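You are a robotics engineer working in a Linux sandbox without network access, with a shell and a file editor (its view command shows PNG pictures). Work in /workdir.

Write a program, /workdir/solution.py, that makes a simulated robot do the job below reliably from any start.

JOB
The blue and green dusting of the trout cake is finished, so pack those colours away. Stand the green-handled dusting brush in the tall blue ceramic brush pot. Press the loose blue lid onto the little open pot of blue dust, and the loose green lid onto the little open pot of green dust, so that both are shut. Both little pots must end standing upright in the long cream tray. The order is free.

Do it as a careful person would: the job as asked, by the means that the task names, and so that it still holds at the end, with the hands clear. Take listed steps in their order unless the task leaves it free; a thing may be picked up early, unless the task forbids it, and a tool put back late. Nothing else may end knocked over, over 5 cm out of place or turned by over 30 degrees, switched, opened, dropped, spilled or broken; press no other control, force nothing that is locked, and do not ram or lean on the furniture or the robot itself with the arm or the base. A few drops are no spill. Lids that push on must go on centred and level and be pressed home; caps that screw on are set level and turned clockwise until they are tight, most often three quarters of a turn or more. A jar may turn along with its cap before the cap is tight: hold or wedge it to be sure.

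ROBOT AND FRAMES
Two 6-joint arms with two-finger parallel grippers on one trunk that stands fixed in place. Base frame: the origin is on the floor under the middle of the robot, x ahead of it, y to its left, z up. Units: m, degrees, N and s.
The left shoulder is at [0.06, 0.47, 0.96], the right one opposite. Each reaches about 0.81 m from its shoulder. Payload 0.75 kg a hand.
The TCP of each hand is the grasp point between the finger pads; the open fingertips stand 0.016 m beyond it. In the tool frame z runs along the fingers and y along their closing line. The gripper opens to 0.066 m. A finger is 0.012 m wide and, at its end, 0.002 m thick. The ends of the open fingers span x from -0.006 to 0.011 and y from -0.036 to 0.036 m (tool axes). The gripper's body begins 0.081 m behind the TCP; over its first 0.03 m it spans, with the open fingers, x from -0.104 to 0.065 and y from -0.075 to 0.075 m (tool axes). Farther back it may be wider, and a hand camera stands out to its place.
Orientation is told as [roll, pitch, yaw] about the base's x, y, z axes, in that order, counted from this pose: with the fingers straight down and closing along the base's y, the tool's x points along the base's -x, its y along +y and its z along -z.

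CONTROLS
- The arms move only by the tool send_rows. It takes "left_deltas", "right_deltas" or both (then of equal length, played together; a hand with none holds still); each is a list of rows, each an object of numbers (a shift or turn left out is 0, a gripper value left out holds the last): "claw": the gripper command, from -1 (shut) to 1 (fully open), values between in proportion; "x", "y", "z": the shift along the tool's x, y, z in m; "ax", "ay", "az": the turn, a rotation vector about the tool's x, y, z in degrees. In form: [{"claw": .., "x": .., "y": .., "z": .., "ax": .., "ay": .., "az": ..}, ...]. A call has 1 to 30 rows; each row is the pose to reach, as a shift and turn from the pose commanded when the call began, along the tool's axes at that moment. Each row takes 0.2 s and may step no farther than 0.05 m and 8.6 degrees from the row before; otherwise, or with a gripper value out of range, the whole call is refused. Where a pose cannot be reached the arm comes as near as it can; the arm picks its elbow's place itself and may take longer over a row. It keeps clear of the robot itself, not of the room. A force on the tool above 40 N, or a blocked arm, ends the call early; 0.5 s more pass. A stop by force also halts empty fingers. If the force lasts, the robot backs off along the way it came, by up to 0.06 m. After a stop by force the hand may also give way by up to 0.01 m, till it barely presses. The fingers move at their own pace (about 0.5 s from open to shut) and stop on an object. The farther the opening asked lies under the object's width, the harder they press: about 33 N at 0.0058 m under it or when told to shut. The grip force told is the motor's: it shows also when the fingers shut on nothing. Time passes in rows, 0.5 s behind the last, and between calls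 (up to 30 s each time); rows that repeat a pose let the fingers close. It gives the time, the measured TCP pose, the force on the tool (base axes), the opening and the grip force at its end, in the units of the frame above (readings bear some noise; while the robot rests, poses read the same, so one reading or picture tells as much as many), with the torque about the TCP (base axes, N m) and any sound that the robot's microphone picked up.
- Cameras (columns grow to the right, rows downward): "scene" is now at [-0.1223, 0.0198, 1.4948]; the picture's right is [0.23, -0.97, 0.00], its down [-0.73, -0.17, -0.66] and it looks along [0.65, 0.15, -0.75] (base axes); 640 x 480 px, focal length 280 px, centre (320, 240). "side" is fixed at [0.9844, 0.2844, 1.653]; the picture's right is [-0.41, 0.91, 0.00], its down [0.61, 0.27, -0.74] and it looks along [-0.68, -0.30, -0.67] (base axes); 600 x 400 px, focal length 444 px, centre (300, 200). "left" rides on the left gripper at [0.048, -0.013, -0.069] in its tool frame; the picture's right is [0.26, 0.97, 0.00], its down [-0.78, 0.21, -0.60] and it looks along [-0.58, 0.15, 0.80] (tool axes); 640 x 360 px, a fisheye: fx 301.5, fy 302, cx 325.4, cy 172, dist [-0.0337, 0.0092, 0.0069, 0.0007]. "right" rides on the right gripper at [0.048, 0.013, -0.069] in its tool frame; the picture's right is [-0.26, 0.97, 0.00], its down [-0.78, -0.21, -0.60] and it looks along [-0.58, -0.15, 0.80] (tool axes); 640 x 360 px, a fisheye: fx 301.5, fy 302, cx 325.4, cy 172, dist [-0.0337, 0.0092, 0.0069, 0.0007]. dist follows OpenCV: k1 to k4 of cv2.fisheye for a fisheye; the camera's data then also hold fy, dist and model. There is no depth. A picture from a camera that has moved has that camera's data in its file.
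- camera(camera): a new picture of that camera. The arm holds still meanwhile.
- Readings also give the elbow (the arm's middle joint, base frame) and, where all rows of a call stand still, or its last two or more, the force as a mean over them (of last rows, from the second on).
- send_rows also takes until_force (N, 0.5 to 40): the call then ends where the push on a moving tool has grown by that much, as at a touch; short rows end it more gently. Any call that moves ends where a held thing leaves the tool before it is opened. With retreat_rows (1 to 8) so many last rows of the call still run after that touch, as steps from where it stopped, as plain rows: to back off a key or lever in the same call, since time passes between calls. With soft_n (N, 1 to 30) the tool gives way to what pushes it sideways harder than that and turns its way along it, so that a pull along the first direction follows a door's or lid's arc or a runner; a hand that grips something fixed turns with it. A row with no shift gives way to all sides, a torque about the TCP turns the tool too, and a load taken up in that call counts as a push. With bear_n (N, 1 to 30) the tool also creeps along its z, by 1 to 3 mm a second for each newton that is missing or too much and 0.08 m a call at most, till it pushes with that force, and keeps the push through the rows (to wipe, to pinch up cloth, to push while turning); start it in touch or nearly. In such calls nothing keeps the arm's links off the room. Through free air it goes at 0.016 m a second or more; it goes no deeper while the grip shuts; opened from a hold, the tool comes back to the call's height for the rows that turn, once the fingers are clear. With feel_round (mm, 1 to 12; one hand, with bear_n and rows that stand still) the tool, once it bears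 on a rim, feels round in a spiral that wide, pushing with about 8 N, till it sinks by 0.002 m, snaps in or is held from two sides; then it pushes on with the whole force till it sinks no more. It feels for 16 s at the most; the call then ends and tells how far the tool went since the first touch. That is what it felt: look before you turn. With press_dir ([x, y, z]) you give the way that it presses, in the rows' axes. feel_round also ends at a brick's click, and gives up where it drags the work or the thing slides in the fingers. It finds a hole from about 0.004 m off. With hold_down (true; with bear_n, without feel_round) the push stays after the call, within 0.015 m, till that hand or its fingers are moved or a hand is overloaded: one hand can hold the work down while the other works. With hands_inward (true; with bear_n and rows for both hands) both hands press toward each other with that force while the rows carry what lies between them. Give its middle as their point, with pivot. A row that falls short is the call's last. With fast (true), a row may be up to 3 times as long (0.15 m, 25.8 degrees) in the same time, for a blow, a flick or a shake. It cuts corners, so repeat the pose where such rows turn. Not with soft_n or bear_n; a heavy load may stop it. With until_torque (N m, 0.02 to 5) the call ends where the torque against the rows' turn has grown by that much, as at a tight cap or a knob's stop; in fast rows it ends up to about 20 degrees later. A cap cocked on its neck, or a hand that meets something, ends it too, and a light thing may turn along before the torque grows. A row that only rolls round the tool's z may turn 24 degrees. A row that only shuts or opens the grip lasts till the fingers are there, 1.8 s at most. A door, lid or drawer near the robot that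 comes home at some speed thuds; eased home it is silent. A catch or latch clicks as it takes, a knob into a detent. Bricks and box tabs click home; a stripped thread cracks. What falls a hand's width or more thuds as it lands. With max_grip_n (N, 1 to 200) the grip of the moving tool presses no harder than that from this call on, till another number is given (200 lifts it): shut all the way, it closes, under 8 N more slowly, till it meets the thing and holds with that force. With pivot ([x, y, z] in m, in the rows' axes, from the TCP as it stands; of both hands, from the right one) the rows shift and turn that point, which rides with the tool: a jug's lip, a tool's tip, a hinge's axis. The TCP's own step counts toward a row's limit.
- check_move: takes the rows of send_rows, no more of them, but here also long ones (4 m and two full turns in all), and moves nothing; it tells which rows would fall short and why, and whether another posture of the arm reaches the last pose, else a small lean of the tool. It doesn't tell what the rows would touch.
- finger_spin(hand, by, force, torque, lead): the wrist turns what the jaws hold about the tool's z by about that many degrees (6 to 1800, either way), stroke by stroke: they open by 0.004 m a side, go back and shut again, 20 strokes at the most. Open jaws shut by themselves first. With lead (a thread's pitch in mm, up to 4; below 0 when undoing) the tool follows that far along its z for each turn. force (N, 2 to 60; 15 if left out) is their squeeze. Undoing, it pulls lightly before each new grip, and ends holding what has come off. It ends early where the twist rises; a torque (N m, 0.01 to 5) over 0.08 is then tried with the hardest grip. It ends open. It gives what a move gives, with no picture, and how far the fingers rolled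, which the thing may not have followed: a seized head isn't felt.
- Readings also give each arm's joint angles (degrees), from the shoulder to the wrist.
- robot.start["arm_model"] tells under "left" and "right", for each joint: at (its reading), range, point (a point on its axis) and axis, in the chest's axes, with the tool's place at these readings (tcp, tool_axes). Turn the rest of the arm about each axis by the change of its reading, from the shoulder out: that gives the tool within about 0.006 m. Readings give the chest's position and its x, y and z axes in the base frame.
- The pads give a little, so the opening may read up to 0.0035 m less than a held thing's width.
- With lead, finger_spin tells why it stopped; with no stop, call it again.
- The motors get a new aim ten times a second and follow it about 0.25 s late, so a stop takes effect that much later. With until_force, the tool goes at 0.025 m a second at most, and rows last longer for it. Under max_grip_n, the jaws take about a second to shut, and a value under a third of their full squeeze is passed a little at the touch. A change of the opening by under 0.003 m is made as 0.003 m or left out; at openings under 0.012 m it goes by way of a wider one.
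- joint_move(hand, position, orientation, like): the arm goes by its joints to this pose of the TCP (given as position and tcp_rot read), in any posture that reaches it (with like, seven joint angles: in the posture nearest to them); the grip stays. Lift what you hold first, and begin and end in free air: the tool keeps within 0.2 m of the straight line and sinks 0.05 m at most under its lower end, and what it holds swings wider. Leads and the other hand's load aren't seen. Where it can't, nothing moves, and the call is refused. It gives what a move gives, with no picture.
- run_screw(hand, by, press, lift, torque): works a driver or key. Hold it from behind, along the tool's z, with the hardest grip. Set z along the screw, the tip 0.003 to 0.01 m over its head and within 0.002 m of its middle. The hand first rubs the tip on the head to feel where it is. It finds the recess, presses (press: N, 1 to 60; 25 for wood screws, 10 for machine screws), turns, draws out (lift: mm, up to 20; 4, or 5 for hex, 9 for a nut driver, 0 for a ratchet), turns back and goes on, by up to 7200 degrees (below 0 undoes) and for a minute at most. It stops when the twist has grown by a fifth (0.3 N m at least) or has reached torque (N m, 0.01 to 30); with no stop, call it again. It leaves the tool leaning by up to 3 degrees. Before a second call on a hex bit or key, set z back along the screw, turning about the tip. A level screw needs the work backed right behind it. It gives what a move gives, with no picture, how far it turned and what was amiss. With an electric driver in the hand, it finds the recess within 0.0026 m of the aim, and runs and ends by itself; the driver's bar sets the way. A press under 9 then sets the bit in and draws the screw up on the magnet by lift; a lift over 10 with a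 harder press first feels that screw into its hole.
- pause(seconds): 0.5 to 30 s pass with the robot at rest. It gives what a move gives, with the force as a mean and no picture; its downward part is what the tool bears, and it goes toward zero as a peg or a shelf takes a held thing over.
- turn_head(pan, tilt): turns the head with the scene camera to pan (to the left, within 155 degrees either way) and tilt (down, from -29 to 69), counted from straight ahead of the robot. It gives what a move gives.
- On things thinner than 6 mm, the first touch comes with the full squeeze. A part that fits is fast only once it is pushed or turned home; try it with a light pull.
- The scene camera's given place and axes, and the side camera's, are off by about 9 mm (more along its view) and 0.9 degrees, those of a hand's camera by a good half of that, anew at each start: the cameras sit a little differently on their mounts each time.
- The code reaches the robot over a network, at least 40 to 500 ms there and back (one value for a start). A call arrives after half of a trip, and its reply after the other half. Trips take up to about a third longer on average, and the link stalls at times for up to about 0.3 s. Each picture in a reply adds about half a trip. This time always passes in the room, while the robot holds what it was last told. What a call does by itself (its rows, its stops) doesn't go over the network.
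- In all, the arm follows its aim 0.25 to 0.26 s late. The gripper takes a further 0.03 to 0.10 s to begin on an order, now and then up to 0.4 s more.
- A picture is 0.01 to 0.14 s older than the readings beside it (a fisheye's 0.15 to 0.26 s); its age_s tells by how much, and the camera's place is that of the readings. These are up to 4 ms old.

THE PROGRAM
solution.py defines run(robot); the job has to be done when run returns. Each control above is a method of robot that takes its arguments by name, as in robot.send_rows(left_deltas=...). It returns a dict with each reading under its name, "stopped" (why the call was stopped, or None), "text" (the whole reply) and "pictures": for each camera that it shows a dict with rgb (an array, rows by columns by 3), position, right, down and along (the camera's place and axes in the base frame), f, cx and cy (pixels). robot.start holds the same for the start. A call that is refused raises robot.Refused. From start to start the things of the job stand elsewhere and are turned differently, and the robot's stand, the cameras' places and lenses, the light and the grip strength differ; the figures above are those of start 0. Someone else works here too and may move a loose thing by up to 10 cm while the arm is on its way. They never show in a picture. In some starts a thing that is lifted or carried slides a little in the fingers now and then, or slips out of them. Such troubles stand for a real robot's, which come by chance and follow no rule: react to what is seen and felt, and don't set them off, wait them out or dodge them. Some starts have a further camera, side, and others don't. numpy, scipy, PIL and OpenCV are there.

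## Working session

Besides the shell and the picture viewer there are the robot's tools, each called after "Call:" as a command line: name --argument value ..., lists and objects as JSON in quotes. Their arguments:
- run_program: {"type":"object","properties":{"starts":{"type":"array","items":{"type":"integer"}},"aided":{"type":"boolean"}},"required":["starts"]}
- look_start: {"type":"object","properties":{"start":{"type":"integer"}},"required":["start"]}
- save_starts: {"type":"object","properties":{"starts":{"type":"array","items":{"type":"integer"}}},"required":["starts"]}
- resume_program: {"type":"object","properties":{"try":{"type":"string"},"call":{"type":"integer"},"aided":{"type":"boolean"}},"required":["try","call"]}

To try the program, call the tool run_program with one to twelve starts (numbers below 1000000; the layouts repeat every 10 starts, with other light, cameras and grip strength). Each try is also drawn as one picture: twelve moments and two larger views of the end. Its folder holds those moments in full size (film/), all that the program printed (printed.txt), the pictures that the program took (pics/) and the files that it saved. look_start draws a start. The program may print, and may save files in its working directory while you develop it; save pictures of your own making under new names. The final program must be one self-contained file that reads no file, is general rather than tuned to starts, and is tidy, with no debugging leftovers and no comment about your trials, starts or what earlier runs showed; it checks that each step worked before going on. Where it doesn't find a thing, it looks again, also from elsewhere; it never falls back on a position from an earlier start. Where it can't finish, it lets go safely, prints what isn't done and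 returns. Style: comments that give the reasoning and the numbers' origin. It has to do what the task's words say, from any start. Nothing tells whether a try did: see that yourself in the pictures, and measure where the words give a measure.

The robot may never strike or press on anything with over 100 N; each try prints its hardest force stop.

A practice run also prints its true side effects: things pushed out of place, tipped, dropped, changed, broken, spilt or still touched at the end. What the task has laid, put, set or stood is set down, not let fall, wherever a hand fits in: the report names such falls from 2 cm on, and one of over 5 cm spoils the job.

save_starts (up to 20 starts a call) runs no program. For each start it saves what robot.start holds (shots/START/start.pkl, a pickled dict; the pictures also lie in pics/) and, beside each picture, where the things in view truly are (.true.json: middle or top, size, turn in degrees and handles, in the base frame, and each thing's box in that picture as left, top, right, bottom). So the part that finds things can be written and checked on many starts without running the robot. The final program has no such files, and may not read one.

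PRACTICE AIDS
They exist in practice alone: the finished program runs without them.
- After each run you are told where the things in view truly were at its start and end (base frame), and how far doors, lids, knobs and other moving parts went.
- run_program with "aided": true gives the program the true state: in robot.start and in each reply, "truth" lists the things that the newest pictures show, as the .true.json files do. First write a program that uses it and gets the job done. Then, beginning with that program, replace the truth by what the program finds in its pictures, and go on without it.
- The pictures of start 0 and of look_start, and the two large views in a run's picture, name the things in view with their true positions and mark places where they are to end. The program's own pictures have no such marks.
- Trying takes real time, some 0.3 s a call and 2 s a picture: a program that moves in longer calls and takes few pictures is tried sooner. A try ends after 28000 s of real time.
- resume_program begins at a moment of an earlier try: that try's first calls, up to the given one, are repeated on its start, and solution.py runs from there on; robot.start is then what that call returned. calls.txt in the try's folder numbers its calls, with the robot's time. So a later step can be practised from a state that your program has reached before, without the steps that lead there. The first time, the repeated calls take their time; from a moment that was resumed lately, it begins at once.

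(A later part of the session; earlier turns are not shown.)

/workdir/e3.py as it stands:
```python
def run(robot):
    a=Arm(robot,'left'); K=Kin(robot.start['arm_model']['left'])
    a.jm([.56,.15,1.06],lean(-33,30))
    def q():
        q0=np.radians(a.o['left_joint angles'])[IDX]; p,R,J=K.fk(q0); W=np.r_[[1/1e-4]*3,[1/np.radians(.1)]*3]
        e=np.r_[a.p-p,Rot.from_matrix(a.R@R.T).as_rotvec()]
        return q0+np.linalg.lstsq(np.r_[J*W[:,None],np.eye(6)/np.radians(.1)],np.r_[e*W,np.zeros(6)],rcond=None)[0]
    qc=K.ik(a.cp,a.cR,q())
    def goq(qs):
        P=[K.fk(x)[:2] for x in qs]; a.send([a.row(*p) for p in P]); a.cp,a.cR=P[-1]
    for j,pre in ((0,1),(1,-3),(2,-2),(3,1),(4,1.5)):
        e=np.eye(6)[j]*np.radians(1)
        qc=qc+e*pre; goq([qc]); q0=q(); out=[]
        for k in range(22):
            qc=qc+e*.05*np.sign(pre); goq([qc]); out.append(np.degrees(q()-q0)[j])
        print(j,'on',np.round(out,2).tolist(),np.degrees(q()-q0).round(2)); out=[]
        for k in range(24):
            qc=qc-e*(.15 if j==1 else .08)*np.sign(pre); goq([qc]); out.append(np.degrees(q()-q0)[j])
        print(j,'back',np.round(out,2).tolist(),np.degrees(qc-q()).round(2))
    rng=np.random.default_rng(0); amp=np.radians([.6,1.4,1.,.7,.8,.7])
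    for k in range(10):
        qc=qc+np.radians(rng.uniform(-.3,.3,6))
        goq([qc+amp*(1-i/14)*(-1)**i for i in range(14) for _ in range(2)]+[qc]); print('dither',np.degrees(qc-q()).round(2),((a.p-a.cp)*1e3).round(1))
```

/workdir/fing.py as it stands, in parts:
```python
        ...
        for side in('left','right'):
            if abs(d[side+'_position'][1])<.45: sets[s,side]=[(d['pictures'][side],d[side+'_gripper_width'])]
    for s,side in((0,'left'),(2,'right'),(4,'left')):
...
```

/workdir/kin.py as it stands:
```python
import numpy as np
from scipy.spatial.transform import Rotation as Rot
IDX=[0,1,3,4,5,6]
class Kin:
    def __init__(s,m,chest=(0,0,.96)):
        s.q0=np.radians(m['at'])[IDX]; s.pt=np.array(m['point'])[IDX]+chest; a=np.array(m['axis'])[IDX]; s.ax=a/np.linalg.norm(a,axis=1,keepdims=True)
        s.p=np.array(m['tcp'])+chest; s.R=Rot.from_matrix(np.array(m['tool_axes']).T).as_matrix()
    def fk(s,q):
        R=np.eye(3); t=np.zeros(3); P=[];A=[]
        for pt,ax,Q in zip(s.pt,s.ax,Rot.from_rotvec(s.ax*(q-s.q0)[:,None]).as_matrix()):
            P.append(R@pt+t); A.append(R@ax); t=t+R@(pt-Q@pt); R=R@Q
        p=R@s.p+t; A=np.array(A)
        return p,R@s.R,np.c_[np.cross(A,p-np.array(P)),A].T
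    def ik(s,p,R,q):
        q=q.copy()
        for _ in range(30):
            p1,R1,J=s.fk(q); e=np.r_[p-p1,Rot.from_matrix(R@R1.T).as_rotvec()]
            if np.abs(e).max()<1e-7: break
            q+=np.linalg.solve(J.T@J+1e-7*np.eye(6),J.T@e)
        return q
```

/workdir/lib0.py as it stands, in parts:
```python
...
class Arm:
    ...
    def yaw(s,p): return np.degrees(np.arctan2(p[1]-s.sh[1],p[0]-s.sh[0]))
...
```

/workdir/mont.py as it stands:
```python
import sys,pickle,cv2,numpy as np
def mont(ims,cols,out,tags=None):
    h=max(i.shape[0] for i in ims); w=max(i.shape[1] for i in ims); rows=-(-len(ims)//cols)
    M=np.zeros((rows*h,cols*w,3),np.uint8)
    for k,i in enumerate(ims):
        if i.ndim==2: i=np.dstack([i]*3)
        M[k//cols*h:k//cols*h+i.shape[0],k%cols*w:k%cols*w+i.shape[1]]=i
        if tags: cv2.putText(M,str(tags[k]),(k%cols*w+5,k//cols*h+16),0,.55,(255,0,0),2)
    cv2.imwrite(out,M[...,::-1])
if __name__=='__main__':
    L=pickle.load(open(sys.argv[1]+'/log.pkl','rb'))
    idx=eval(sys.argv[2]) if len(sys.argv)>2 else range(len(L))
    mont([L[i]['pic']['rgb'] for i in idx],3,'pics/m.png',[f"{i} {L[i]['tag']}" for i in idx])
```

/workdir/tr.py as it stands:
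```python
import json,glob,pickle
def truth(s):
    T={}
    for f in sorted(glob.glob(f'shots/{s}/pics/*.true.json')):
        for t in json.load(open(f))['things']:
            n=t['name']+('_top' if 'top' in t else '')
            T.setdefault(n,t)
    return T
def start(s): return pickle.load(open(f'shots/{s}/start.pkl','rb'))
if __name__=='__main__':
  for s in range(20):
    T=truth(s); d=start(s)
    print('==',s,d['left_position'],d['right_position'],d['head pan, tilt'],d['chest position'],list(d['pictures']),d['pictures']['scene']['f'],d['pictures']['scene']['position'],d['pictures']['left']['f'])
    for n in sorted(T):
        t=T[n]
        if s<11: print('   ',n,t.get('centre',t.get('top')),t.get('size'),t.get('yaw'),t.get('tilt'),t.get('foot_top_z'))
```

Call:
run_program --starts '[7]' --aided true

```text
start 7: the program ran to its end; ended at 147 s after 99 calls; force stops 0; side effects: none; picture: runs/006_start7/film.png
truly, at the start (base frame, m): dusting brush middle [0.42, 0.216, 0.911], turned 0.0 degrees; brush pot middle [0.418, 0.079, 0.957], turned 87.0 degrees; blue dust pot middle [0.662, 0.235, 0.967], turned 54.0 degrees; pot tray top [0.663, 0.177, 0.908], turned 12.0 degrees; green dust pot middle [0.629, 0.323, 0.967], turned 28.0 degrees; green pot lid middle [0.579, 0.357, 0.955], turned 87.0 degrees; pink dust pot middle [0.43, -0.197, 0.919], turned 107.0 degrees; trout cake middle [0.67, 0.47, 0.992], turned 112.0 degrees; work sheet middle [0.511, -0.175, 0.905], its own corners [[0.661, -0.372, 0.905], [0.651, 0.028, 0.905], [0.361, 0.021, 0.905], [0.371, -0.379, 0.905]], 100% lying open
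truly, at the end (base frame, m): dusting brush middle [0.42, 0.216, 0.911], turned 0.0 degrees; brush pot middle [0.418, 0.079, 0.957], turned 87.0 degrees; blue dust pot middle [0.662, 0.235, 0.967], turned 54.0 degrees; pot tray top [0.663, 0.177, 0.908], turned 12.0 degrees; green dust pot middle [0.629, 0.323, 0.967], turned 28.0 degrees; pot tray middle [0.663, 0.177, 0.912], turned 12.0 degrees; blue pot lid middle [0.686, 0.282, 0.955], turned 87.0 degrees; flat brush middle [0.498, -0.025, 0.908], turned -87.0 degrees; green pot lid middle [0.579, 0.357, 0.955], turned 87.0 degrees; pink pot lid middle [0.48, -0.074, 0.907], turned 87.0 degrees; mixing dish middle [0.566, -0.163, 0.912], turned 87.0 degrees; work sheet middle [0.511, -0.175, 0.905], its own corners [[0.661, -0.372, 0.905], [0.651, 0.028, 0.905], [0.361, 0.021, 0.905], [0.371, -0.379, 0.905]], 100% lying open; cake board middle [0.682, 0.472, 0.947], turned 112.0 degrees; wooden turntable middle [0.636, 0.495, 0.932], turned to -0.0 degrees (shut 0.0, open 360.0); pink dust pot middle [0.43, -0.197, 0.919], turned 107.0 degrees; trout cake middle [0.67, 0.47, 0.992], turned 112.0 degrees
truly, parts that move: wooden turntable turns from 0 (shut) to 360 (open) degrees: -0 at the start, -0 to -0 on the way, -0 at the end
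.5, 0.2, -0.1, -0.4, -0.0] [32.2, 29.0, 0.0, 59.7, 0.5, 62.0, -0.8]
diagback 0 [3.2, 0.9, -30.3] [0.1, -3.2, 0.6, -0.1, -0.5, 0.0] [32.4, 31.3, 0.0, 60.1, 0.4, 61.8, -0.6]
diagback 1 [2.8, 1.0, -30.7] [0.1, -3.1, 0.4, -0.1, -0.3, 0.1] [32.4, 31.2, 0.0, 60.3, 0.4, 61.6, -0.7]
diagback 2 [2.7, 1.4, -31.3] [0.1, -3.1, 0.1, -0.1, -0.2, 0.1] [32.4, 31.2, 0.0, 60.6, 0.4, 61.5, -0.7]
diagback 3 [3.5, 1.4, -30.7] [0.1, -3.3, 0.7, -0.1, -0.5, 0.1] [32.4, 31.4, 0.0, 60.0, 0.4, 61.8, -0.7]
diagback 4 [2.7, 1.7, -30.5] [0.2, -3.1, 0.4, -0.1, -0.4, 0.2] [32.3, 31.3, 0.0, 60.2, 0.4, 61.7, -0.8]
diagback 5 [2.8, 1.6, -30.9] [0.2, -3.2, 0.3, -0.2, -0.4, 0.1] [32.3, 31.4, 0.0, 60.1, 0.5, 61.8, -0.8]
diagback 6 [2.9, 1.5, -30.6] [0.2, -3.2, 0.5, -0.2, -0.5, 0.1] [32.2, 31.5, 0.0, 59.8, 0.5, 61.9, -0.8]
diagback 7 [3.4, 1.4, -31.6] [0.2, -3.3, 0.5, -0.2, -0.3, 0.2] [32.2, 31.7, 0.0, 59.7, 0.5, 61.8, -0.9]
diagback 8 [2.9, 1.0, -31.4] [0.2, -3.1, 0.3, -0.1, -0.3, 0.0] [32.2, 31.6, 0.0, 59.8, 0.5, 61.8, -0.8]
diagback 9 [2.6, 1.0, -31.3] [0.1, -3.2, 0.2, -0.1, -0.3, 0.1] [32.2, 31.7, 0.0, 59.7, 0.5, 61.9, -0.9]
still [2.6, 1.0, -31.3] [0.1, -3.2, 0.1, -0.1, -0.2, 0.1] [ 24.6 -14.5   4.8]
still [2.6, 1.0, -31.3] [0.1, -3.2, 0.1, -0.1, -0.2, 0.1] [ 24.5 -14.7   4.5]
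still [2.6, 1.0, -31.3] [0.1, -3.2, 0.1, -0.1, -0.2, 0.1] [ 24.6 -14.8   5.6]
still [2.6, 1.0, -31.3] [0.1, -3.2, 0.1, -0.1, -0.2, 0.1] [ 24.7 -14.6   5. ]
still [2.6, 1.0, -31.3] [0.1, -3.2, 0.1, -0.1, -0.2, 0.1] [ 24.4 -15.4   5.2]
still [2.6, 1.0, -31.3] [0.1, -3.2, 0.1, -0.1, -0.2, 0.1] [ 24.5 -14.4   4.8]
down [2.4, 1.1, -31.3] [0.1, -3.1, 0.1, -0.1, -0.2, 0.1] [ 24.8 -14.3   5.4]
down [1.8, 1.1, -31.2] [0.1, -3.0, 0.0, -0.1, -0.2, 0.1] [ 25.9 -14.5   4.5]
down [1.7, 0.8, -30.8] [0.1, -2.9, 0.0, -0.1, -0.3, 0.1] [ 23.4 -14.6   3.9]
down [1.4, 1.0, -29.9] [0.1, -2.9, 0.1, -0.1, -0.4, 0.1] [ 23.5 -14.    4.4]
down [1.6, 0.9, -29.3] [0.1, -2.9, 0.2, -0.1, -0.3, 0.1] [ 23.9 -14.    4.2]
down [1.7, 0.7, -29.1] [0.1, -2.9, 0.2, -0.1, -0.3, 0.1] [ 24.1 -14.    3.9]
down [1.8, 1.1, -28.5] [0.1, -2.9, 0.2, -0.1, -0.3, 0.1] [ 22.9 -14.    3.9]
down [1.5, 1.0, -28.4] [0.1, -2.9, 0.3, -0.1, -0.4, 0.1] [ 20.2 -12.2   4.2]
down [1.3, 0.8, -28.8] [0.1, -2.8, 0.1, -0.1, -0.3, 0.1] [ 22.3 -14.    4.3]
down [0.9, 0.9, -29.2] [0.1, -2.8, 0.0, -0.1, -0.2, 0.1] [ 23.5 -13.6   3.5]
down [1.3, 0.9, -27.8] [0.1, -2.8, 0.3, -0.1, -0.3, 0.1] [ 21.5 -13.    3.7]
down [1.4, 0.8, -27.0] [0.1, -2.8, 0.3, -0.1, -0.3, 0.1] [ 20.1 -12.1   2.7]
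```

```bash
cd /workdir; head -46 $(ls -d runs/* | tail -1)/printed.txt | tr -d ','
```

```text
vert 0 [-0.2 0.6 -11.9] [0.0 -1.0 -0.2 -0.0 -0.2 -0.1] [32.5 29.1 0.0 60.9 0.3 61.5 -0.5]
vert 1 [-0.6 0.7 -12.5] [0.0 -1.0 -0.2 -0.0 -0.3 0.0] [32.5 29.1 0.0 60.9 0.3 61.6 -0.6]
vert 2 [0.6 0.5 -9.0] [0.0 -1.0 0.3 -0.0 -0.4 0.0] [32.5 29.1 0.0 60.4 0.3 61.7 -0.6]
vert 3 [0.7 0.7 -8.1] [0.0 -1.0 0.5 -0.0 -0.6 0.0] [32.5 29.1 0.0 60.2 0.3 61.9 -0.6]
vert 4 [0.2 0.2 -9.3] [-0.0 -0.9 0.1 -0.0 -0.4 -0.0] [32.5 29.1 0.0 60.5 0.3 61.7 -0.6]
vert 5 [0.6 0.1 -6.0] [-0.0 -0.9 0.5 0.0 -0.5 -0.1] [32.5 29.1 0.0 59.9 0.3 61.9 -0.6]
vert 6 [-0.5 -0.4 -9.3] [-0.1 -0.8 -0.2 0.0 -0.2 -0.1] [32.5 29.1 0.0 60.5 0.3 61.6 -0.6]
vert 7 [-0.2 -0.8 -8.7] [-0.1 -0.7 -0.2 0.0 -0.1 -0.1] [32.5 29.1 0.0 60.4 0.3 61.6 -0.6]
vert 8 [-0.6 -0.9 -7.8] [-0.1 -0.6 -0.1 0.1 -0.2 -0.2] [32.5 29.1 0.0 60.2 0.3 61.7 -0.6]
vert 9 [-0.3 -0.8 -7.2] [-0.1 -0.8 0.1 0.1 -0.4 -0.1] [32.4 29.3 0.0 59.8 0.3 62.0 -0.7]
vertslow 0 [0.4 1.1 -12.8] [0.1 -1.2 -0.0 -0.0 -0.2 0.1] [32.4 29.3 0.0 60.7 0.3 61.5 -0.7]
vertslow 1 [0.5 0.5 -11.5] [0.0 -1.2 0.2 -0.0 -0.4 0.0] [32.5 29.3 0.0 60.5 0.3 61.7 -0.6]
vertslow 2 [0.3 0.4 -13.0] [0.0 -1.2 -0.1 -0.0 -0.2 0.0] [32.5 29.3 0.0 60.8 0.3 61.5 -0.6]
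vertslow 3 [0.4 0.4 -12.4] [0.0 -1.2 0.1 -0.0 -0.3 0.0] [32.5 29.3 0.0 60.6 0.3 61.6 -0.6]
vertslow 4 [0.2 0.2 -12.1] [-0.0 -1.1 -0.0 -0.0 -0.3 -0.0] [32.5 29.3 0.0 60.6 0.3 61.6 -0.6]
vertslow 5 [0.9 -0.1 -10.0] [-0.0 -1.1 0.1 0.0 -0.2 -0.1] [32.5 29.3 0.0 60.3 0.3 61.6 -0.6]
vertslow 6 [0.6 -0.4 -8.8] [-0.1 -1.0 0.3 0.0 -0.4 -0.1] [32.5 29.3 0.0 60.0 0.3 61.8 -0.6]
vertslow 7 [0.4 -0.7 -10.8] [-0.1 -1.1 0.1 0.0 -0.2 -0.1] [32.5 29.5 0.0 60.1 0.3 61.7 -0.6]
vertslow 8 [0.2 -1.0 -10.6] [-0.1 -1.0 0.1 0.1 -0.3 -0.2] [32.5 29.5 0.0 60.0 0.3 61.8 -0.6]
vertslow 9 [0.4 -0.5 -8.3] [-0.1 -1.0 0.3 0.1 -0.4 -0.1] [32.4 29.5 0.0 59.6 0.3 62.0 -0.7]
diag 0 [1.1 2.0 -7.4] [0.2 -1.0 0.5 -0.1 -0.4 0.2] [32.3 29.1 0.0 60.2 0.4 61.7 -0.8]
diag 1 [1.1 1.0 -7.4] [0.1 -1.0 0.5 -0.1 -0.4 0.1] [32.4 29.1 0.0 60.2 0.4 61.7 -0.7]
diag 2 [0.0 1.2 -8.7] [0.1 -0.8 0.1 -0.1 -0.3 0.1] [32.4 28.9 0.0 60.6 0.4 61.6 -0.7]
diag 3 [-0.3 1.1 -8.6] [0.1 -0.8 -0.0 -0.1 -0.2 0.1] [32.4 28.9 0.0 60.7 0.4 61.5 -0.7]
diag 4 [-0.3 2.2 -7.9] [0.2 -0.7 -0.0 -0.2 -0.3 0.2] [32.3 28.9 0.0 60.6 0.5 61.6 -0.8]
diag 5 [0.6 1.7 -5.1] [0.2 -0.7 0.3 -0.2 -0.3 0.1] [32.3 28.9 0.0 60.1 0.5 61.7 -0.8]
diag 6 [-0.4 1.2 -5.8] [0.1 -0.6 0.1 -0.2 -0.4 0.1] [32.3 28.9 0.0 60.2 0.5 61.8 -0.8]
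diag 7 [0.5 0.5 -3.5] [0.1 -0.6 0.5 -0.1 -0.4 0.1] [32.3 29.0 0.0 59.7 0.4 61.9 -0.8]
diag 8 [0.2 0.6 -3.6] [0.1 -0.5 0.5 -0.1 -0.5 0.0] [32.3 29.0 0.0 59.6 0.5 62.0 -0.8]
diag 9 [-0.2 0.7 -3.8] [0.1 -0.5 0.2 -0.1 -0.4 -0.0] [32.2 29.0 0.0 59.7 0.5 62.0 -0.8]
diagback 0 [3.2 0.9 -30.3] [0.1 -3.2 0.6 -0.1 -0.5 0.0] [32.4 31.3 0.0 60.1 0.4 61.8 -0.6]
diagback 1 [2.8 1.0 -30.7] [0.1 -3.1 0.4 -0.1 -0.3 0.1] [32.4 31.2 0.0 60.3 0.4 61.6 -0.7]
diagback 2 [2.7 1.4 -31.3] [0.1 -3.1 0.1 -0.1 -0.2 0.1] [32.4 31.2 0.0 60.6 0.4 61.5 -0.7]
diagback 3 [3.5 1.4 -30.7] [0.1 -3.3 0.7 -0.1 -0.5 0.1] [32.4 31.4 0.0 60.0 0.4 61.8 -0.7]
diagback 4 [2.7 1.7 -30.5] [0.2 -3.1 0.4 -0.1 -0.4 0.2] [32.3 31.3 0.0 60.2 0.4 61.7 -0.8]
diagback 5 [2.8 1.6 -30.9] [0.2 -3.2 0.3 -0.2 -0.4 0.1] [32.3 31.4 0.0 60.1 0.5 61.8 -0.8]
diagback 6 [2.9 1.5 -30.6] [0.2 -3.2 0.5 -0.2 -0.5 0.1] [32.2 31.5 0.0 59.8 0.5 61.9 -0.8]
diagback 7 [3.4 1.4 -31.6] [0.2 -3.3 0.5 -0.2 -0.3 0.2] [32.2 31.7 0.0 59.7 0.5 61.8 -0.9]
diagback 8 [2.9 1.0 -31.4] [0.2 -3.1 0.3 -0.1 -0.3 0.0] [32.2 31.6 0.0 59.8 0.5 61.8 -0.8]
diagback 9 [2.6 1.0 -31.3] [0.1 -3.2 0.2 -0.1 -0.3 0.1] [32.2 31.7 0.0 59.7 0.5 61.9 -0.9]
still [2.6 1.0 -31.3] [0.1 -3.2 0.1 -0.1 -0.2 0.1] [ 24.6 -14.5   4.8]
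still [2.6 1.0 -31.3] [0.1 -3.2 0.1 -0.1 -0.2 0.1] [ 24.5 -14.7   4.5]
still [2.6 1.0 -31.3] [0.1 -3.2 0.1 -0.1 -0.2 0.1] [ 24.6 -14.8   5.6]
still [2.6 1.0 -31.3] [0.1 -3.2 0.1 -0.1 -0.2 0.1] [ 24.7 -14.6   5. ]
still [2.6 1.0 -31.3] [0.1 -3.2 0.1 -0.1 -0.2 0.1] [ 24.4 -15.4   5.2]
still [2.6 1.0 -31.3] [0.1 -3.2 0.1 -0.1 -0.2 0.1] [ 24.5 -14.4   4.8]
```

```bash
cd /workdir
python3 - <<'E'
import pickle,numpy as np
from kin import *; from lib0 import rot_of
np.set_printoptions(precision=2,suppress=True,linewidth=200)
X=[]
for s,side in ((0,'left'),(2,'right'),(4,'left')):
    M=pickle.load(open(f'runs/004_start{s}/moves.pkl','rb')); k=Kin(pickle.load(open(f'runs/004_start{s}/model.pkl','rb'))[side]); q0=None
    for m in M[3:]:
        o=m['o']; q=np.radians(o[side+'_joint angles'])[IDX]; p,R,J=k.fk(q); qc=k.ik(m['cp'],m['cR'],q)
        lev=-(J[2]+np.cross(J[3:].T,-.13*R[:,2])[:,2])
        if q0 is not None: X.append(np.r_[s,lev[1],lev[2],np.degrees(q-q0),np.degrees(qc-q)])
        q0=q
X=np.array(X)
for j in range(6):
    for sg in(-1,1):
        m=sg*X[:,3+j]>.25; A=np.c_[X[m,1],X[m,2],np.ones(m.sum())] if j==1 else np.ones((m.sum(),1)); y=X[m,9+j]; w=np.ones(m.sum())
        for _ in range(20): c=np.linalg.lstsq(A*w[:,None],y*w,rcond=None)[0]; r=y-A@c; w=1/np.sqrt(1+(r/.2)**2)
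        print(j,sg,c,np.median(abs(r)).round(2),[np.median(r[X[m,0]==s]).round(2) for s in(0,2,4)])
E
mkdir -p src; cat > src/a_head.py <<'E'
"""Pack away the blue and green cake dust: lids on, pots into the tray, brush into its pot."""
import cv2
import numpy as np
from scipy import ndimage
from scipy.optimize import least_squares
from scipy.spatial.transform import Rotation as Rot

UP = np.array([0.0, 0.0, 1.0])


class Trouble(Exception):
    """A step did not work out; the caller looks again and decides what to do."""


def unit(v):
    return v / (np.linalg.norm(v, axis=-1, keepdims=True) + 1e-12)


def heading(degrees):
    return np.array([np.cos(np.radians(degrees)), np.sin(np.radians(degrees)), 0.0])


def bearing(v):
    return np.degrees(np.arctan2(v[1], v[0]))


def apart(a, b):
    """Distance as seen from above."""
    return np.linalg.norm((np.asarray(a) - b)[..., :2], axis=-1)


def at_height(p, z):
    return np.array([p[0], p[1], z])


def turn(axis, degrees):
    return Rot.from_rotvec(unit(np.asarray(axis, float)) * np.radians(degrees)).as_matrix()


def ring(n):
    """n level unit vectors, evenly round the compass."""
    return np.array([heading(a) for a in np.arange(n) * 360.0 / n])


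def square_grid(centre, half, step):
    """Level grid of points round centre, indexed [x, y]."""
    t = np.arange(-round(half / step), round(half / step) + 1) * step
    return centre + np.stack(np.meshgrid(t, t, [0.0], indexing="ij"), -1)[:, :, 0]


def tamed(residuals):
    """Residuals (in sigmas) whose pull fades beyond about two sigmas, so outliers do no harm."""
    return residuals / np.sqrt(1 + residuals ** 2 / 4)


FINGERS_DOWN = np.diag([-1.0, 1.0, -1.0])


def hand_axes(yaw, lean):
    """Tool axes with a level closing line and the fingers leaning forward, towards yaw."""
    return turn(UP, yaw) @ turn([0, 1, 0], -lean) @ FINGERS_DOWN


# ---------------------------------------------------------------------------- pictures

class View:
    """A picture with the place and the axes (columns: right, down, along) of its camera."""

    def __init__(self, picture):
        self.rgb = np.asarray(picture["rgb"])
        self.focal = np.array([picture["f"], picture.get("fy", picture["f"])])
        self.middle = np.array([picture["cx"], picture["cy"]])
        self.dist = np.r_[picture["dist"][::-1], 1.0] if picture.get("model") == "fisheye" else None
        self.place = np.array(picture["position"], float)
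        self.axes = Rot.from_matrix(np.transpose([picture[k] for k in ("right", "down", "along")])).as_matrix()
        self.clear = np.ones(self.rgb.shape[:2], np.float32)  # 0 where the hand hides the room
        self.joints = self.opening = None
        # Logarithms make contrasts and colour differences independent of the exposure.
        self.log = np.log(cv2.GaussianBlur(self.rgb.astype(np.float32), (0, 0), 0.7) + 8)

    def project(self, points):
        x = (np.asarray(points) - self.place) @ self.axes
        if self.dist is None:
            return self.middle + self.focal * x[..., :2] / np.maximum(x[..., 2:], 1e-6)
        r = np.linalg.norm(x[..., :2], axis=-1, keepdims=True) + 1e-12
        angle = np.arctan2(r, x[..., 2:])
        return self.middle + self.focal * x[..., :2] / r * angle * np.polyval(self.dist, angle ** 2)

    def own_rays(self, pixels):
        """Unit rays through pixels, in the camera's axes."""
        x = (np.asarray(pixels, float) - self.middle) / self.focal
        r = np.linalg.norm(x, axis=-1, keepdims=True) + 1e-12
        angle = np.arctan(r)
        if self.dist is not None:
            for _ in range(8):
                angle = r / np.polyval(self.dist, angle ** 2)
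        return np.concatenate([x / r * np.sin(angle), np.cos(angle)], -1)

    def rays(self, pixels):
        return self.own_rays(pixels) @ self.axes.T

    def on_level(self, pixels, z):
        d = self.rays(pixels)
        return self.place + d * (z - self.place[2]) / np.minimum(d[..., 2:], -1e-3)

    def sees(self, points):
        return sample(self.clear, self.project(points), cv2.BORDER_CONSTANT) > 0.99


def sample(image, pixels, border=cv2.BORDER_REPLICATE):
    """Bilinear values of an image at an array of (column, row)."""
    flat = np.clip(pixels, -9, 9999).reshape(-1, 2).astype(np.float32)
    padded = np.pad(flat, ((0, -len(flat) % 256), (0, 0))).reshape(-1, 256, 2)  # remap wants a 2-D map
    values = cv2.remap(image, padded, None, cv2.INTER_LINEAR, borderMode=border)
    return values.reshape((-1,) + image.shape[2:])[:len(flat)].reshape(np.shape(pixels)[:-1] + image.shape[2:])


def rising_edges(image, pixels, normals, reach):
    """Where, within reach px along each normal, the image rises most; and by how much in 2 px."""
    t = np.arange(-reach - 1, reach + 1.01, 0.25)
    profile = sample(image, pixels[:, None] + normals[:, None] * t[:, None])
    rise, t = profile[:, 8:] - profile[:, :-8], t[4:-4]
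    most = rise.max(1, keepdims=True)
    weight = np.clip(rise - most / 2, 0, None) * (abs(t - t[rise.argmax(1), None]) < 2)
    return pixels + normals * (weight @ t / (weight.sum(1) + 1e-9))[:, None], most[:, 0]


E
cat > src/b_arm.py <<'E'
# ---------------------------------------------------------------------------- the arm

MOVING = [0, 1, 3, 4, 5, 6]             # the third of the seven joints that are read is locked
SHOULDER, ELBOW = 1, 2
OPEN = 0.066
TIP = np.array([0.0026, 0.0, 0.0163])   # middle of the fingers' end edge, from the TCP
WRIST_TO_TIP = 0.216
# A nearly straight arm turns joint friction into a force reading close to the 40 N stop.
LEAST_ELBOW = np.radians(40)


class Arm:
    """Drives the fingertips to true poses, in spite of joint offsets, sag and friction."""

    def __init__(self, robot, side):
        self.robot, self.side = robot, side
        model = robot.start["arm_model"][side]
        chest = np.array(robot.start["chest position"])
        self.home = np.radians(model["at"])[MOVING]
        self.limits = np.radians(model["range"])[MOVING] + np.radians([3, -3])
        self.limits[ELBOW, 0] = LEAST_ELBOW
        self.pivots = np.array(model["point"])[MOVING] + chest
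        self.hinges = unit(np.array(model["axis"])[MOVING])
        self.home_tcp = np.array(model["tcp"]) + chest
        self.home_axes = Rot.from_matrix(np.transpose(model["tool_axes"])).as_matrix()
        self.shoulder = self.pivots[SHOULDER]
        self.offsets = np.zeros(6)      # true joint angles minus the read ones
        self.mount = np.zeros(6)        # the camera's shift (mm) and turn (degrees) on its mount
        self.learnt = np.zeros((2, 6))  # corrections to lead(), for falling and rising angles
        self.ways = np.ones(6, int)     # 1 where a joint's angle last rose, 0 where it fell
        self.read(robot.start)
        self.aim = self.joints.copy()
        self.aim_known = False

    # Kinematics

    def chain(self, joints):
        """TCP, tool axes and the TCP's Jacobian at these joint angles."""
        axes, shift, pivots, hinges = np.eye(3), np.zeros(3), [], []
        turns = Rot.from_rotvec(self.hinges * (joints - self.home)[:, None]).as_matrix()
        for pivot, hinge, rotation in zip(self.pivots, self.hinges, turns):
            pivots.append(axes @ pivot + shift)
            hinges.append(axes @ hinge)
            shift = shift + axes @ (pivot - rotation @ pivot)
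            axes = axes @ rotation
        tcp = axes @ self.home_tcp + shift
        return tcp, axes @ self.home_axes, np.c_[np.cross(hinges, tcp - np.array(pivots)), hinges].T

    def true_pose(self, joints):
        """The same for the fingertips, where they truly are at these readings."""
        tcp, axes, jacobian = self.chain(joints + self.offsets)
        jacobian[:3] += np.cross(jacobian[3:].T, axes @ TIP).T
        return tcp + axes @ TIP, axes, jacobian

    def solve(self, tip, axes, near=None):
        """Readings that put the fingertips at this pose, or None if it is out of reach."""
        if np.linalg.norm(tip - axes[:, 2] * WRIST_TO_TIP - self.shoulder) > 0.6:  # both links: 0.606 m
            return None
        if near is None:
            # Elbow up and wrist bent down, facing the goal.
            swing = np.radians(self.towards(tip) - self.towards(self.home_tcp)) * self.hinges[0, 2]
            near = np.r_[self.home[0] + swing, np.radians([15, 80, 0, 70, 0])]
        joints = near.copy()
        for _ in range(40):
            at, at_axes, jacobian = self.true_pose(joints)
            miss = np.r_[tip - at, Rot.from_matrix(axes @ at_axes.T).as_rotvec()]
            if abs(miss).max() < 1e-5:
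                inside = np.all((joints > self.limits[:, 0]) & (joints < self.limits[:, 1]))
                return joints if inside and joints[4] > np.radians(12) else None  # straight wrist: singular
            step = np.linalg.solve(jacobian.T @ jacobian + 1e-6 * np.eye(6), jacobian.T @ miss)
            joints += step * min(1.0, 0.5 / abs(step).max())
        return None

    def towards(self, point):
        return bearing(point - self.shoulder)

    # Readings

    def read(self, reply):
        """Blend the joint angles (told to 0.1 degrees) with the pose (told to 0.1 mm)."""
        told = {key[len(self.side) + 1:]: value for key, value in reply.items() if key.startswith(self.side + "_")}
        joints = np.radians(told["joint angles"])[MOVING]
        tcp, axes, jacobian = self.chain(joints)
        read_axes = Rot.from_euler("xyz", told["tcp_rot"], degrees=True).as_matrix() @ FINGERS_DOWN
        miss = np.r_[told["position"] - tcp, Rot.from_matrix(read_axes @ axes.T).as_rotvec()]
        weight = np.repeat([np.radians(0.1) / 0.0003, 1.0], 3)
        self.joints = joints + np.linalg.lstsq(np.r_[jacobian * weight[:, None], np.eye(6)],
                                               np.r_[miss * weight, np.zeros(6)], rcond=None)[0]
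        self.opening = told["gripper_width"]
        self.force = np.array(told.get("mean force", told["force"]))
        self.reply = reply

    @property
    def tip(self):
        return self.true_pose(self.joints)[0]

    @property
    def axes(self):
        return self.true_pose(self.joints)[1]

    # Moving

    def lead(self, joints, ways):
        """How far each motor's aim must lie from an angle for the joint to slide just up to it.

        The degrees are aim minus reading at rest, for either way of turning. The shoulder's
        grow with the levers (m) of the hand about the shoulder and about the elbow.
        """
        _, axes, jacobian = self.chain(joints)
        lever = -(jacobian[2] + np.cross(jacobian[3:].T, -0.13 * axes[:, 2])[:, 2])
        load = lever[SHOULDER] - 0.3 * lever[ELBOW]
        table = np.radians([[-0.15, -0.35 - 5.4 * load, -0.9, -0.25, -0.35, -0.2],
                            [0.15, 0.25 - 1.2 * load, 0.05, 0.25, 0.2, 0.2]])
        return (table + self.learnt)[ways, np.arange(6)]

    def send(self, aims, **options):
        """Play motor aims as rows, split where a step would pass a row's 0.05 m or 8.6 degrees."""
        steps = []
        for aim in aims:
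            last = steps[-1] if steps else self.aim
            (a, a_axes, _), (b, b_axes, _) = self.chain(last), self.chain(aim)
            angle = np.degrees(Rot.from_matrix(a_axes.T @ b_axes).magnitude())
            steps += list(np.linspace(last, aim, int(max(np.linalg.norm(b - a) / 0.04, angle / 7.5)) + 2)[1:])
        for first in range(0, len(steps), 30):
            tcp, axes, _ = self.chain(self.aim)
            rows = []
            for aim in steps[first:first + 30]:
                to, to_axes, _ = self.chain(aim)
                delta = np.r_[(to - tcp) @ axes, Rot.from_matrix(axes.T @ to_axes).as_rotvec(degrees=True)]
                rows.append(dict(zip(("x", "y", "z", "ax", "ay", "az"), delta.tolist())))
            self.read(self.robot.send_rows(**{self.side + "_deltas": rows}, **options))
            self.aim = aim
            if self.reply["stopped"]:
                self.lose_aim()
                raise Trouble(f"the {self.side} arm was stopped: {self.reply['stopped']}")

    def lose_aim(self):
        """The robot has changed its aim by itself; guess it until it can be set again."""
        self.aim, self.aim_known = self.joints.copy(), False

    def set_aim(self):
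        """Rows are relative to an aim that is never told; joint_move sets it outright (free air only)."""
        aim = self.joints + (self.lead(self.joints, 0) + self.lead(self.joints, 1)) / 2
        tcp, axes, _ = self.chain(aim)
        angles = Rot.from_matrix(axes @ FINGERS_DOWN).as_euler("xyz", degrees=True)
        try:
            self.read(self.robot.joint_move(hand=self.side, position=tcp.tolist(), orientation=angles.tolist(),
                                            like=np.insert(np.degrees(aim), 2, 0.0).tolist()))
        except self.robot.Refused:
            return
        self.aim, self.aim_known = aim, not self.reply["stopped"]

    def follow(self, path):
        """Run through joint angles, each motor leading in the way that its joint has to turn."""
        aims, anchor, aim, start = [], self.joints.copy(), self.aim, self.joints
        for joints in path:
            moves = abs(joints - anchor) > np.radians(0.03)
            self.ways = np.where(moves, joints > anchor, self.ways)
            anchor = np.where(moves, joints, anchor)
            aim = np.where(moves, joints + self.lead(joints, self.ways), aim)
            aims.append(aim)
        self.send(aims)
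        # Joints stick and slip by some tenths of a degree, so only part of each miss is learnt.
        turned = abs(anchor - start) > np.radians(0.1)
        miss = np.clip(anchor - self.joints, -0.015, 0.015)
        self.learnt[self.ways, np.arange(6)] += 0.35 * miss * turned * self.aim_known
        self.learnt = np.clip(self.learnt, -0.018, 0.018)

    def line(self, tip, axes, step, start=None):
        """Joint angles along the straight way to a pose, slowing towards its end; None if out of reach."""
        joints = self.joints if start is None else start
        at, at_axes, _ = self.true_pose(joints)
        swing = Rot.from_matrix(axes @ at_axes.T).as_rotvec()
        count = int(max(np.linalg.norm(tip - at) / step, np.linalg.norm(swing) / np.radians(6))) + 1
        path = []
        for share in np.r_[np.arange(1, count), count - 0.4, count - 0.1, count] / count:
            joints = self.solve(at + (tip - at) * share, Rot.from_rotvec(swing * share).as_matrix() @ at_axes, joints)
            if joints is None:
                return None
            path.append(joints)
        return path

    def move(self, tip, axes, step=0.02):
        """Go to a pose: in a straight line, or by the joints where the line leaves the arm's reach."""
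        path = self.line(tip, axes, step)
        if path is None:
            goal = self.solve(tip, axes)
            if goal is None:
                raise Trouble(f"{np.round(tip, 3)} is out of the {self.side} arm's reach")
            count = int(max(np.linalg.norm(tip - self.tip) / step, abs(goal - self.joints).max() / np.radians(6)))
            path = np.linspace(self.joints, goal, count + 3)[1:]
        self.follow(path)

    def settle(self, tip, axes, within, height_within=0.003, tries=8):
        """Correct the fingertips' place until it is within so many m, level and in height.

        Each correction uses only the joints that serve it best (the waist sideways, the elbow
        outward, the shoulder for height), so that friction keeps the others where they are.
        """
        self.move(tip, axes, 0.008)
        for _ in range(tries):
            at, _, jacobian = self.true_pose(self.joints)
            if apart(at, tip) < within and abs(at[2] - tip[2]) < height_within:
                return True
            self.follow([self.joints + np.r_[np.linalg.solve(jacobian[:3, :3], tip - at), 0, 0, 0]])
        return False

    def dipped(self, joints, drop):
        """These joint angles with the shoulder turned so that the fingertips sink by drop."""
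        return joints - np.eye(6)[SHOULDER] * drop / self.true_pose(joints)[2][2, SHOULDER]

    def dip(self, drop, step=0.002):
        """Sink (or rise) by the shoulder alone.

        The work lies at the shoulder's height, so this arc is plumb, and the other joints stay
        stuck. The joint is soft: an aim some mm under a surface makes a light touch.
        """
        self.ways[SHOULDER] = drop > 0
        lead = self.lead(self.joints, self.ways)
        only = np.arange(6) == SHOULDER
        self.send([np.where(only, self.dipped(self.joints, d) + lead, self.aim)
                   for d in np.linspace(0, drop, int(abs(drop) / step) + 2)])

    def grip(self, opening, force=200):
        row = {"claw": float(np.clip(2 * opening / OPEN - 1, -1, 1))}
        self.read(self.robot.send_rows(**{self.side + "_deltas": [row] * 3}, max_grip_n=force))

    # The hand's camera

    def camera_on_tool(self, mount):
        """The camera's axes and place in the tool frame: as the data sheet has them, plus mount."""
        s = 1 if self.side == "left" else -1
        told = [[0.256 * s, 0.9667, 0.0], [-0.7757, 0.2054 * s, -0.5967], [-0.5769, 0.1527 * s, 0.8024]]
        axes = Rot.from_rotvec(mount[3:], degrees=True) * Rot.from_matrix(np.transpose(told))
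        return axes.as_matrix(), np.array([0.0474, -0.01285 * s, -0.0688]) + mount[:3] / 1000

    def locate(self, view):
        tcp, axes, _ = self.chain(view.joints + self.offsets)
        camera_axes, place = self.camera_on_tool(self.mount)
        view.axes, view.place = axes @ camera_axes, tcp + axes @ place

    def look(self):
        view = View(self.robot.camera(camera=self.side)["pictures"][self.side])
        view.joints, view.opening = self.joints, self.opening
        mask_fingers(self, view)
        self.locate(view)
        return view


E
cat > src/c_calib.py <<'E'
# ---------------------------------------------------------------------------- calibration

# The three straight edges in a finger's outline, measured in the hand cameras' pictures: from, to
# (mm in the tool frame, y counted from half the opening), samples, and the side where the room is.
FINGER_EDGES = [((-2.36, 0.0, 16.3), (-22.65, 5.64, -40.0), 24, 1),
                ((-2.36, 0.0, 16.3), (7.54, 0.0, 16.25), 6, -1),
                ((7.54, 1.93, 16.25), (13.78, 15.65, -15.0), 16, -1)]


def finger_outline(opening):
    """Points on both fingers' edges, points a little farther along, and the room's side."""
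    points, ahead, sides = [], [], []
    for finger in (-1, 1):
        for start, end, count, side in FINGER_EDGES:
            start, end = ((np.array(p) / 1000 + [0, opening / 2, 0]) * [1, finger, 1] for p in (start, end))
            along = unit(end - start)
            points.append(np.linspace(start + along * 0.002, end - along * 0.002, count))
            ahead.append(points[-1] + along * 0.0005)
            sides.append(np.full(count, -side * finger))
    return np.concatenate(points), np.concatenate(ahead), np.concatenate(sides)


def finger_pixels(arm, view, mount):
    """The fingers' outline in a picture, with normals that point into the room."""
    points, ahead, sides = finger_outline(view.opening)
    view.axes, view.place = arm.camera_on_tool(mount)
    pixels = view.project(points)
    return pixels, unit(view.project(ahead) - pixels)[:, ::-1] * [1, -1] * sides[:, None]


def mask_fingers(arm, view):
    """Mark the wedge that each finger hides, and the corners outside the lens's circle."""
    height, width = view.clear.shape
    for outline in finger_pixels(arm, view, arm.mount)[0].reshape(2, -1, 2):
        pad, end, back = np.split(outline, np.cumsum([edge[2] for edge in FINGER_EDGES[:2]]))
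        side = -width if back[-1, 0] < end[0, 0] else 2 * width
        foot = pad[-1] + unit(pad[-1] - pad[0]) * height
        # The knuckle stands out by up to 25 px over the end of the finger's back.
        wedge = np.r_[[foot], pad[::-1], end, back, [back[-1] - [0, 25], [side, back[-1, 1] - 25], [side, foot[1]]]]
        cv2.fillPoly(view.clear, [np.round(wedge).astype(np.int32)], 0)
    rows, columns = np.ogrid[:height, :width]
    view.clear[np.hypot(columns - view.middle[0], rows - view.middle[1]) > 318] = 0
    view.clear = cv2.erode(view.clear, np.ones((7, 7), np.uint8))


def calibrate_mount(arm, views):
    """Find how the camera sits on the hand from where it sees the fingers."""
    greys = [np.exp(view.log).mean(2) for view in views]
    span = np.arange(-15, 15.1, 1.25) / 1000  # the mount is off by some 5 mm, most along the view
    shifts = np.stack(np.meshgrid(span, span, span), -1).reshape(-1, 3)
    contrast = 0
    for view, grey in list(zip(views, greys))[:3]:
        _, normals = finger_pixels(arm, view, np.zeros(6))
        pixels = view.project(finger_outline(view.opening)[0] - shifts[:, None])
        grey = np.minimum(cv2.GaussianBlur(grey, (0, 0), 1.5), 110)  # all that is not black counts alike
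        contrast += (sample(grey, pixels + 2 * normals) - sample(grey, pixels - 2 * normals)).sum(1)
    mount = np.r_[shifts[contrast.argmax()] * 1000, 0, 0, 0]

    def misses(mount, found):
        out = [mount / [5, 5, 5, 0.4, 0.4, 0.4]]
        for view, (edges, rise) in zip(views, found):
            pixels, normals = finger_pixels(arm, view, mount)
            out.append(tamed(((pixels - edges) * normals).sum(1)[rise > 25] / (reach / 5)))
        return np.concatenate(out)

    for reach in (6, 3, 2):
        found = [rising_edges(grey, *finger_pixels(arm, view, mount), reach) for view, grey in zip(views, greys)]
        mount = least_squares(misses, mount, args=(found,), max_nfev=12).x
    arm.mount = mount
    for view in views:
        view.clear[:] = 1
        mask_fingers(arm, view)


def matched_rays(views):
    """Features that two pictures share: the pictures' numbers and the rays in each camera."""
    sift = cv2.SIFT_create(1500, contrastThreshold=0.012)
    features, pairs, rays = [], [], []
    for number, view in enumerate(views):
        keys, looks = sift.detectAndCompute(cv2.cvtColor(view.rgb, cv2.COLOR_RGB2GRAY), view.clear.astype(np.uint8))
        if len(keys) < 10:
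            continue
        looks = np.sqrt(looks / looks.sum(1, keepdims=True))
        own = view.own_rays(np.array([key.pt for key in keys]) - 0.25)  # SIFT's upsampling adds 0.25 px
        for other, other_looks, other_rays in features:
            unlike = 1 - looks @ other_looks.T
            best, two = unlike.argmin(1), np.partition(unlike, 1, axis=1)
            sure = (two[:, 0] < 0.6 * two[:, 1]) & (unlike.argmin(0)[best] == np.arange(len(best)))
            pairs += [(number, other)] * sure.sum()
            rays += list(zip(own[sure], other_rays[best[sure]]))
        features.append((number, looks, own))
    return np.array(pairs), np.array(rays)


def calibrate_joints(arm, views):
    """Find the joints' offsets, and return the worktop's height.

    With the right offsets the rays to a feature meet, and the worktop's speckles lie level.
    The waist's offset only turns the whole scene, so each arm keeps to what it has seen itself.
    """
    pairs, rays = matched_rays(views)
    if len(pairs) < 100:
        raise Trouble("the hand's pictures have too little in common to calibrate the arm")
    mount = arm.mount.copy()

    def crossings(x):
        """How far (px) the rays miss each other; the height where they meet, and its error per px."""
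        arm.offsets, arm.mount = np.radians(np.r_[0, x[:5]]), mount + x[5:11]
        for view in views:
            arm.locate(view)
        places = np.array([view.place for view in views])[pairs]
        a, b = np.einsum("npij,npj->pni", np.array([view.axes for view in views])[pairs], rays)
        base, normal = places[:, 1] - places[:, 0], np.cross(a, b)
        across_a, across_b = np.cross(base, a), np.cross(base, b)
        miss = (across_a * b).sum(1) / np.sqrt((across_a ** 2 + across_b ** 2).sum(1) + 1e-12)
        sine = np.linalg.norm(normal, axis=1) + 1e-9
        depth = (across_b * normal).sum(1) / sine ** 2
        focal = views[0].focal[0]
        return miss * focal, places[:, 0, 2] + depth * a[:, 2], abs(depth) / sine / focal

    def misses(x, sigma, on_top, spread):
        miss, height, _ = crossings(x)
        prior = x[:11] / np.r_[[3] * 5, [0.4] * 3, [0.12] * 3]
        # Matches share their pictures' errors, so each counts for less than a measurement of its own.
        return np.r_[0.4 * tamed(miss / sigma), 0.4 * tamed((height - x[11])[on_top] / spread), prior]

    x = np.zeros(12)
    for sigma in (10, 3, 1):
        x = least_squares(misses, x, args=(sigma, [], 1), max_nfev=10).x
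    for band in (0.006, 0.003):
        miss, height, error = crossings(x)
        good = (abs(miss) < 1.5) & (error < 0.01) & (abs(height - TOP_GUESS) < 0.04)
        if good.sum() < 20:
            raise Trouble("the worktop was not found in the hand's pictures")
        x[11] = height[good][(abs(height[good] - height[good, None]) < 0.002).sum(1).argmax()]
        on_top = good & (abs(height - x[11]) < band + error)
        x = least_squares(misses, x, args=(0.5, on_top, 0.5 * error[on_top]), x_scale="jac", max_nfev=12).x
    crossings(x)
    return x[11]


E
```

```text
0 -1 [-0.1] 0.1 [np.float64(-0.05), np.float64(0.07), np.float64(0.04)]
0 1 [0.17] 0.11 [np.float64(-0.05), np.float64(-0.0), np.float64(0.04)]
1 -1 [-4.86  1.69 -0.59] 0.11 [np.float64(0.01), np.float64(0.0), np.float64(0.03)]
1 1 [-0.53  2.8  -0.73] 0.1 [np.float64(0.01), np.float64(-0.01), np.float64(-0.07)]
2 -1 [-0.93] 0.17 [np.float64(-0.03), np.float64(0.07), np.float64(-0.01)]
2 1 [0.05] 0.16 [np.float64(-0.08), np.float64(0.11), np.float64(0.01)]
3 -1 [-0.16] 0.16 [np.float64(0.01), np.float64(0.01), np.float64(-0.05)]
3 1 [0.18] 0.11 [np.float64(0.04), np.float64(0.05), np.float64(-0.06)]
4 -1 [-0.34] 0.17 [np.float64(0.03), np.float64(-0.11), np.float64(0.09)]
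4 1 [0.23] 0.16 [np.float64(0.08), np.float64(-0.08), np.float64(-0.03)]
5 -1 [-0.16] 0.14 [np.float64(-0.04), np.float64(0.13), np.float64(-0.05)]
5 1 [0.23] 0.12 [np.float64(-0.02), np.float64(-0.02), np.float64(0.03)]
```

```bash
cd /workdir; python3 - <<'E'
s=open('src/b_arm.py').read()
a=s.index("        The degrees are aim minus"); b=s.index("        return (table + self.learnt)")
s=s[:a]+'''        The degrees are aim minus reading at rest, for either way of turning. The shoulder's
        grow with the lever (m) of the hand's weight, which acts 0.13 m behind the TCP.
        """
        tcp, axes, _ = self.chain(joints)
        lever = apart(tcp - 0.13 * axes[:, 2], self.shoulder)
        table = np.radians([[-0.12, -0.05 - 5.1 * lever, -0.93, -0.2, -0.35, -0.2],
                            [0.17, 0.25 - 0.9 * lever, 0.05, 0.2, 0.25, 0.2]])
'''+s[b:]
open('src/b_arm.py','w').write(s)
s=open('src/a_head.py').read()
s=s.replace("UP = np.array([0.0, 0.0, 1.0])\n","UP = np.array([0.0, 0.0, 1.0])\nTOP_GUESS = 0.90          # a kitchen worktop's height; the hand's camera measures it properly\n")
open('src/a_head.py','w').write(s)
E
cat > off.py <<'E'
import glob,pickle,time,sys
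exec(''.join(open(f).read() for f in sorted(glob.glob('/workdir/src/*.py'))))
from mont import mont
from tr import truth,start
np.set_printoptions(precision=4,suppress=True,linewidth=200)
class Fake:
    def __init__(s,st): s.start=st
    def camera(s,camera): return {'pictures':{camera:s.pic}}
def old(s,side,idx):
    r=Fake(start(s)); a=Arm(r,side); L=pickle.load(open(f'runs/004_start{s}/log.pkl','rb')); V=[]
    for i in idx:
        l=L[i]; a.read({side+'_joint angles':l['q'],side+'_position':l['p'],side+'_tcp_rot':Rot.from_matrix(l['R']@FINGERS_DOWN).as_euler('xyz',degrees=True),side+'_gripper_width':l['w'],side+'_force':[0,0,0]}); r.pic=l['pic']; V.append(a.look())
    return a,V
def ortho(v,c,half,step):
    G=square_grid(c,half,step)[::-1,::-1]; return sample(v.rgb,v.project(G))*v.sees(G)[...,None]
def poly(im,uv,col,s=1,closed=True):
    cv2.polylines(im,[np.round(((uv+.5)*s-.5)*16).astype(np.int32)],closed,col,1,cv2.LINE_AA,4)
def dots(im,uv,col,s=1,r=1):
    for u in np.reshape(uv,(-1,2)): cv2.circle(im,tuple(int(x) for x in np.clip(np.round((u+.5)*s-.5),-9,9999)),r,col,-1)
def crop(v,X,half=60,s=4,draw=()):
    c=np.round(v.project(X)).astype(int); im=cv2.warpAffine(v.rgb,np.float32([[s,0,(half-c[0])*s+(s-1)/2],[0,s,(half-c[1])*s+(s-1)/2]]),(int(2*half*s),)*2,flags=cv2.INTER_CUBIC)
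    for P,col in draw: dots(im,v.project(P)-c+half,col,s)
    return np.ascontiguousarray(im[::-1,::-1])
E
python3 - <<'E'
from off import *
ims=[]
for s,side in((0,'left'),(2,'right'),(4,'left')):
    a,V=old(s,side,[0,1,2]+list(range(4,12))); t=time.time(); calibrate_mount(a,V[:5]); print(a.mount,time.time()-t)
    for v in V: v.clear[:]=1; mask_fingers(a,v)
    V=V[:1]+V[3:]; top=calibrate_joints(a,V); T=truth(s); print(top,T['brush pot']['foot_top_z'],np.degrees(a.offsets),a.mount,time.time()-t)
    c=at_height(T['green dust pot']['centre'],top+.048)
    ims+=[ortho(v,c,.16,.0007) for v in V[0:8:2]]
mont(ims,4,'pics/m.png')
E
```

```text
[-1.7084  0.7943 -9.055  -0.1779  0.0405 -0.6096] 0.8234951496124268
0.8980891636778316 [0.899, 1.004] [ 0.     -0.0081  0.1101  5.5698 -0.6311  1.9906] [-1.4729  0.8108 -9.3922 -0.1615  0.0565 -0.6185] 2.4352078437805176
[  0.6671  -0.504  -12.121    0.7888   0.2122  -0.0832] 0.8079721927642822
0.8996138299919525 [0.9, 1.005] [ 0.     -0.0804  0.2609  0.6393 -0.1677 -3.0894] [  0.7067  -0.2346 -12.3156   0.7353   0.1778  -0.1075] 2.5087502002716064
[ 8.3552 -0.6543 -6.0969 -0.2697  0.0786  0.1111] 0.7931175231933594
0.9088085048818273 [0.91, 1.015] [ 0.      0.2641 -0.0841 -1.6991  0.583  -2.8332] [ 8.2825 -0.4215 -5.5891 -0.1416  0.0906  0.0968] 2.5744330883026123
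```

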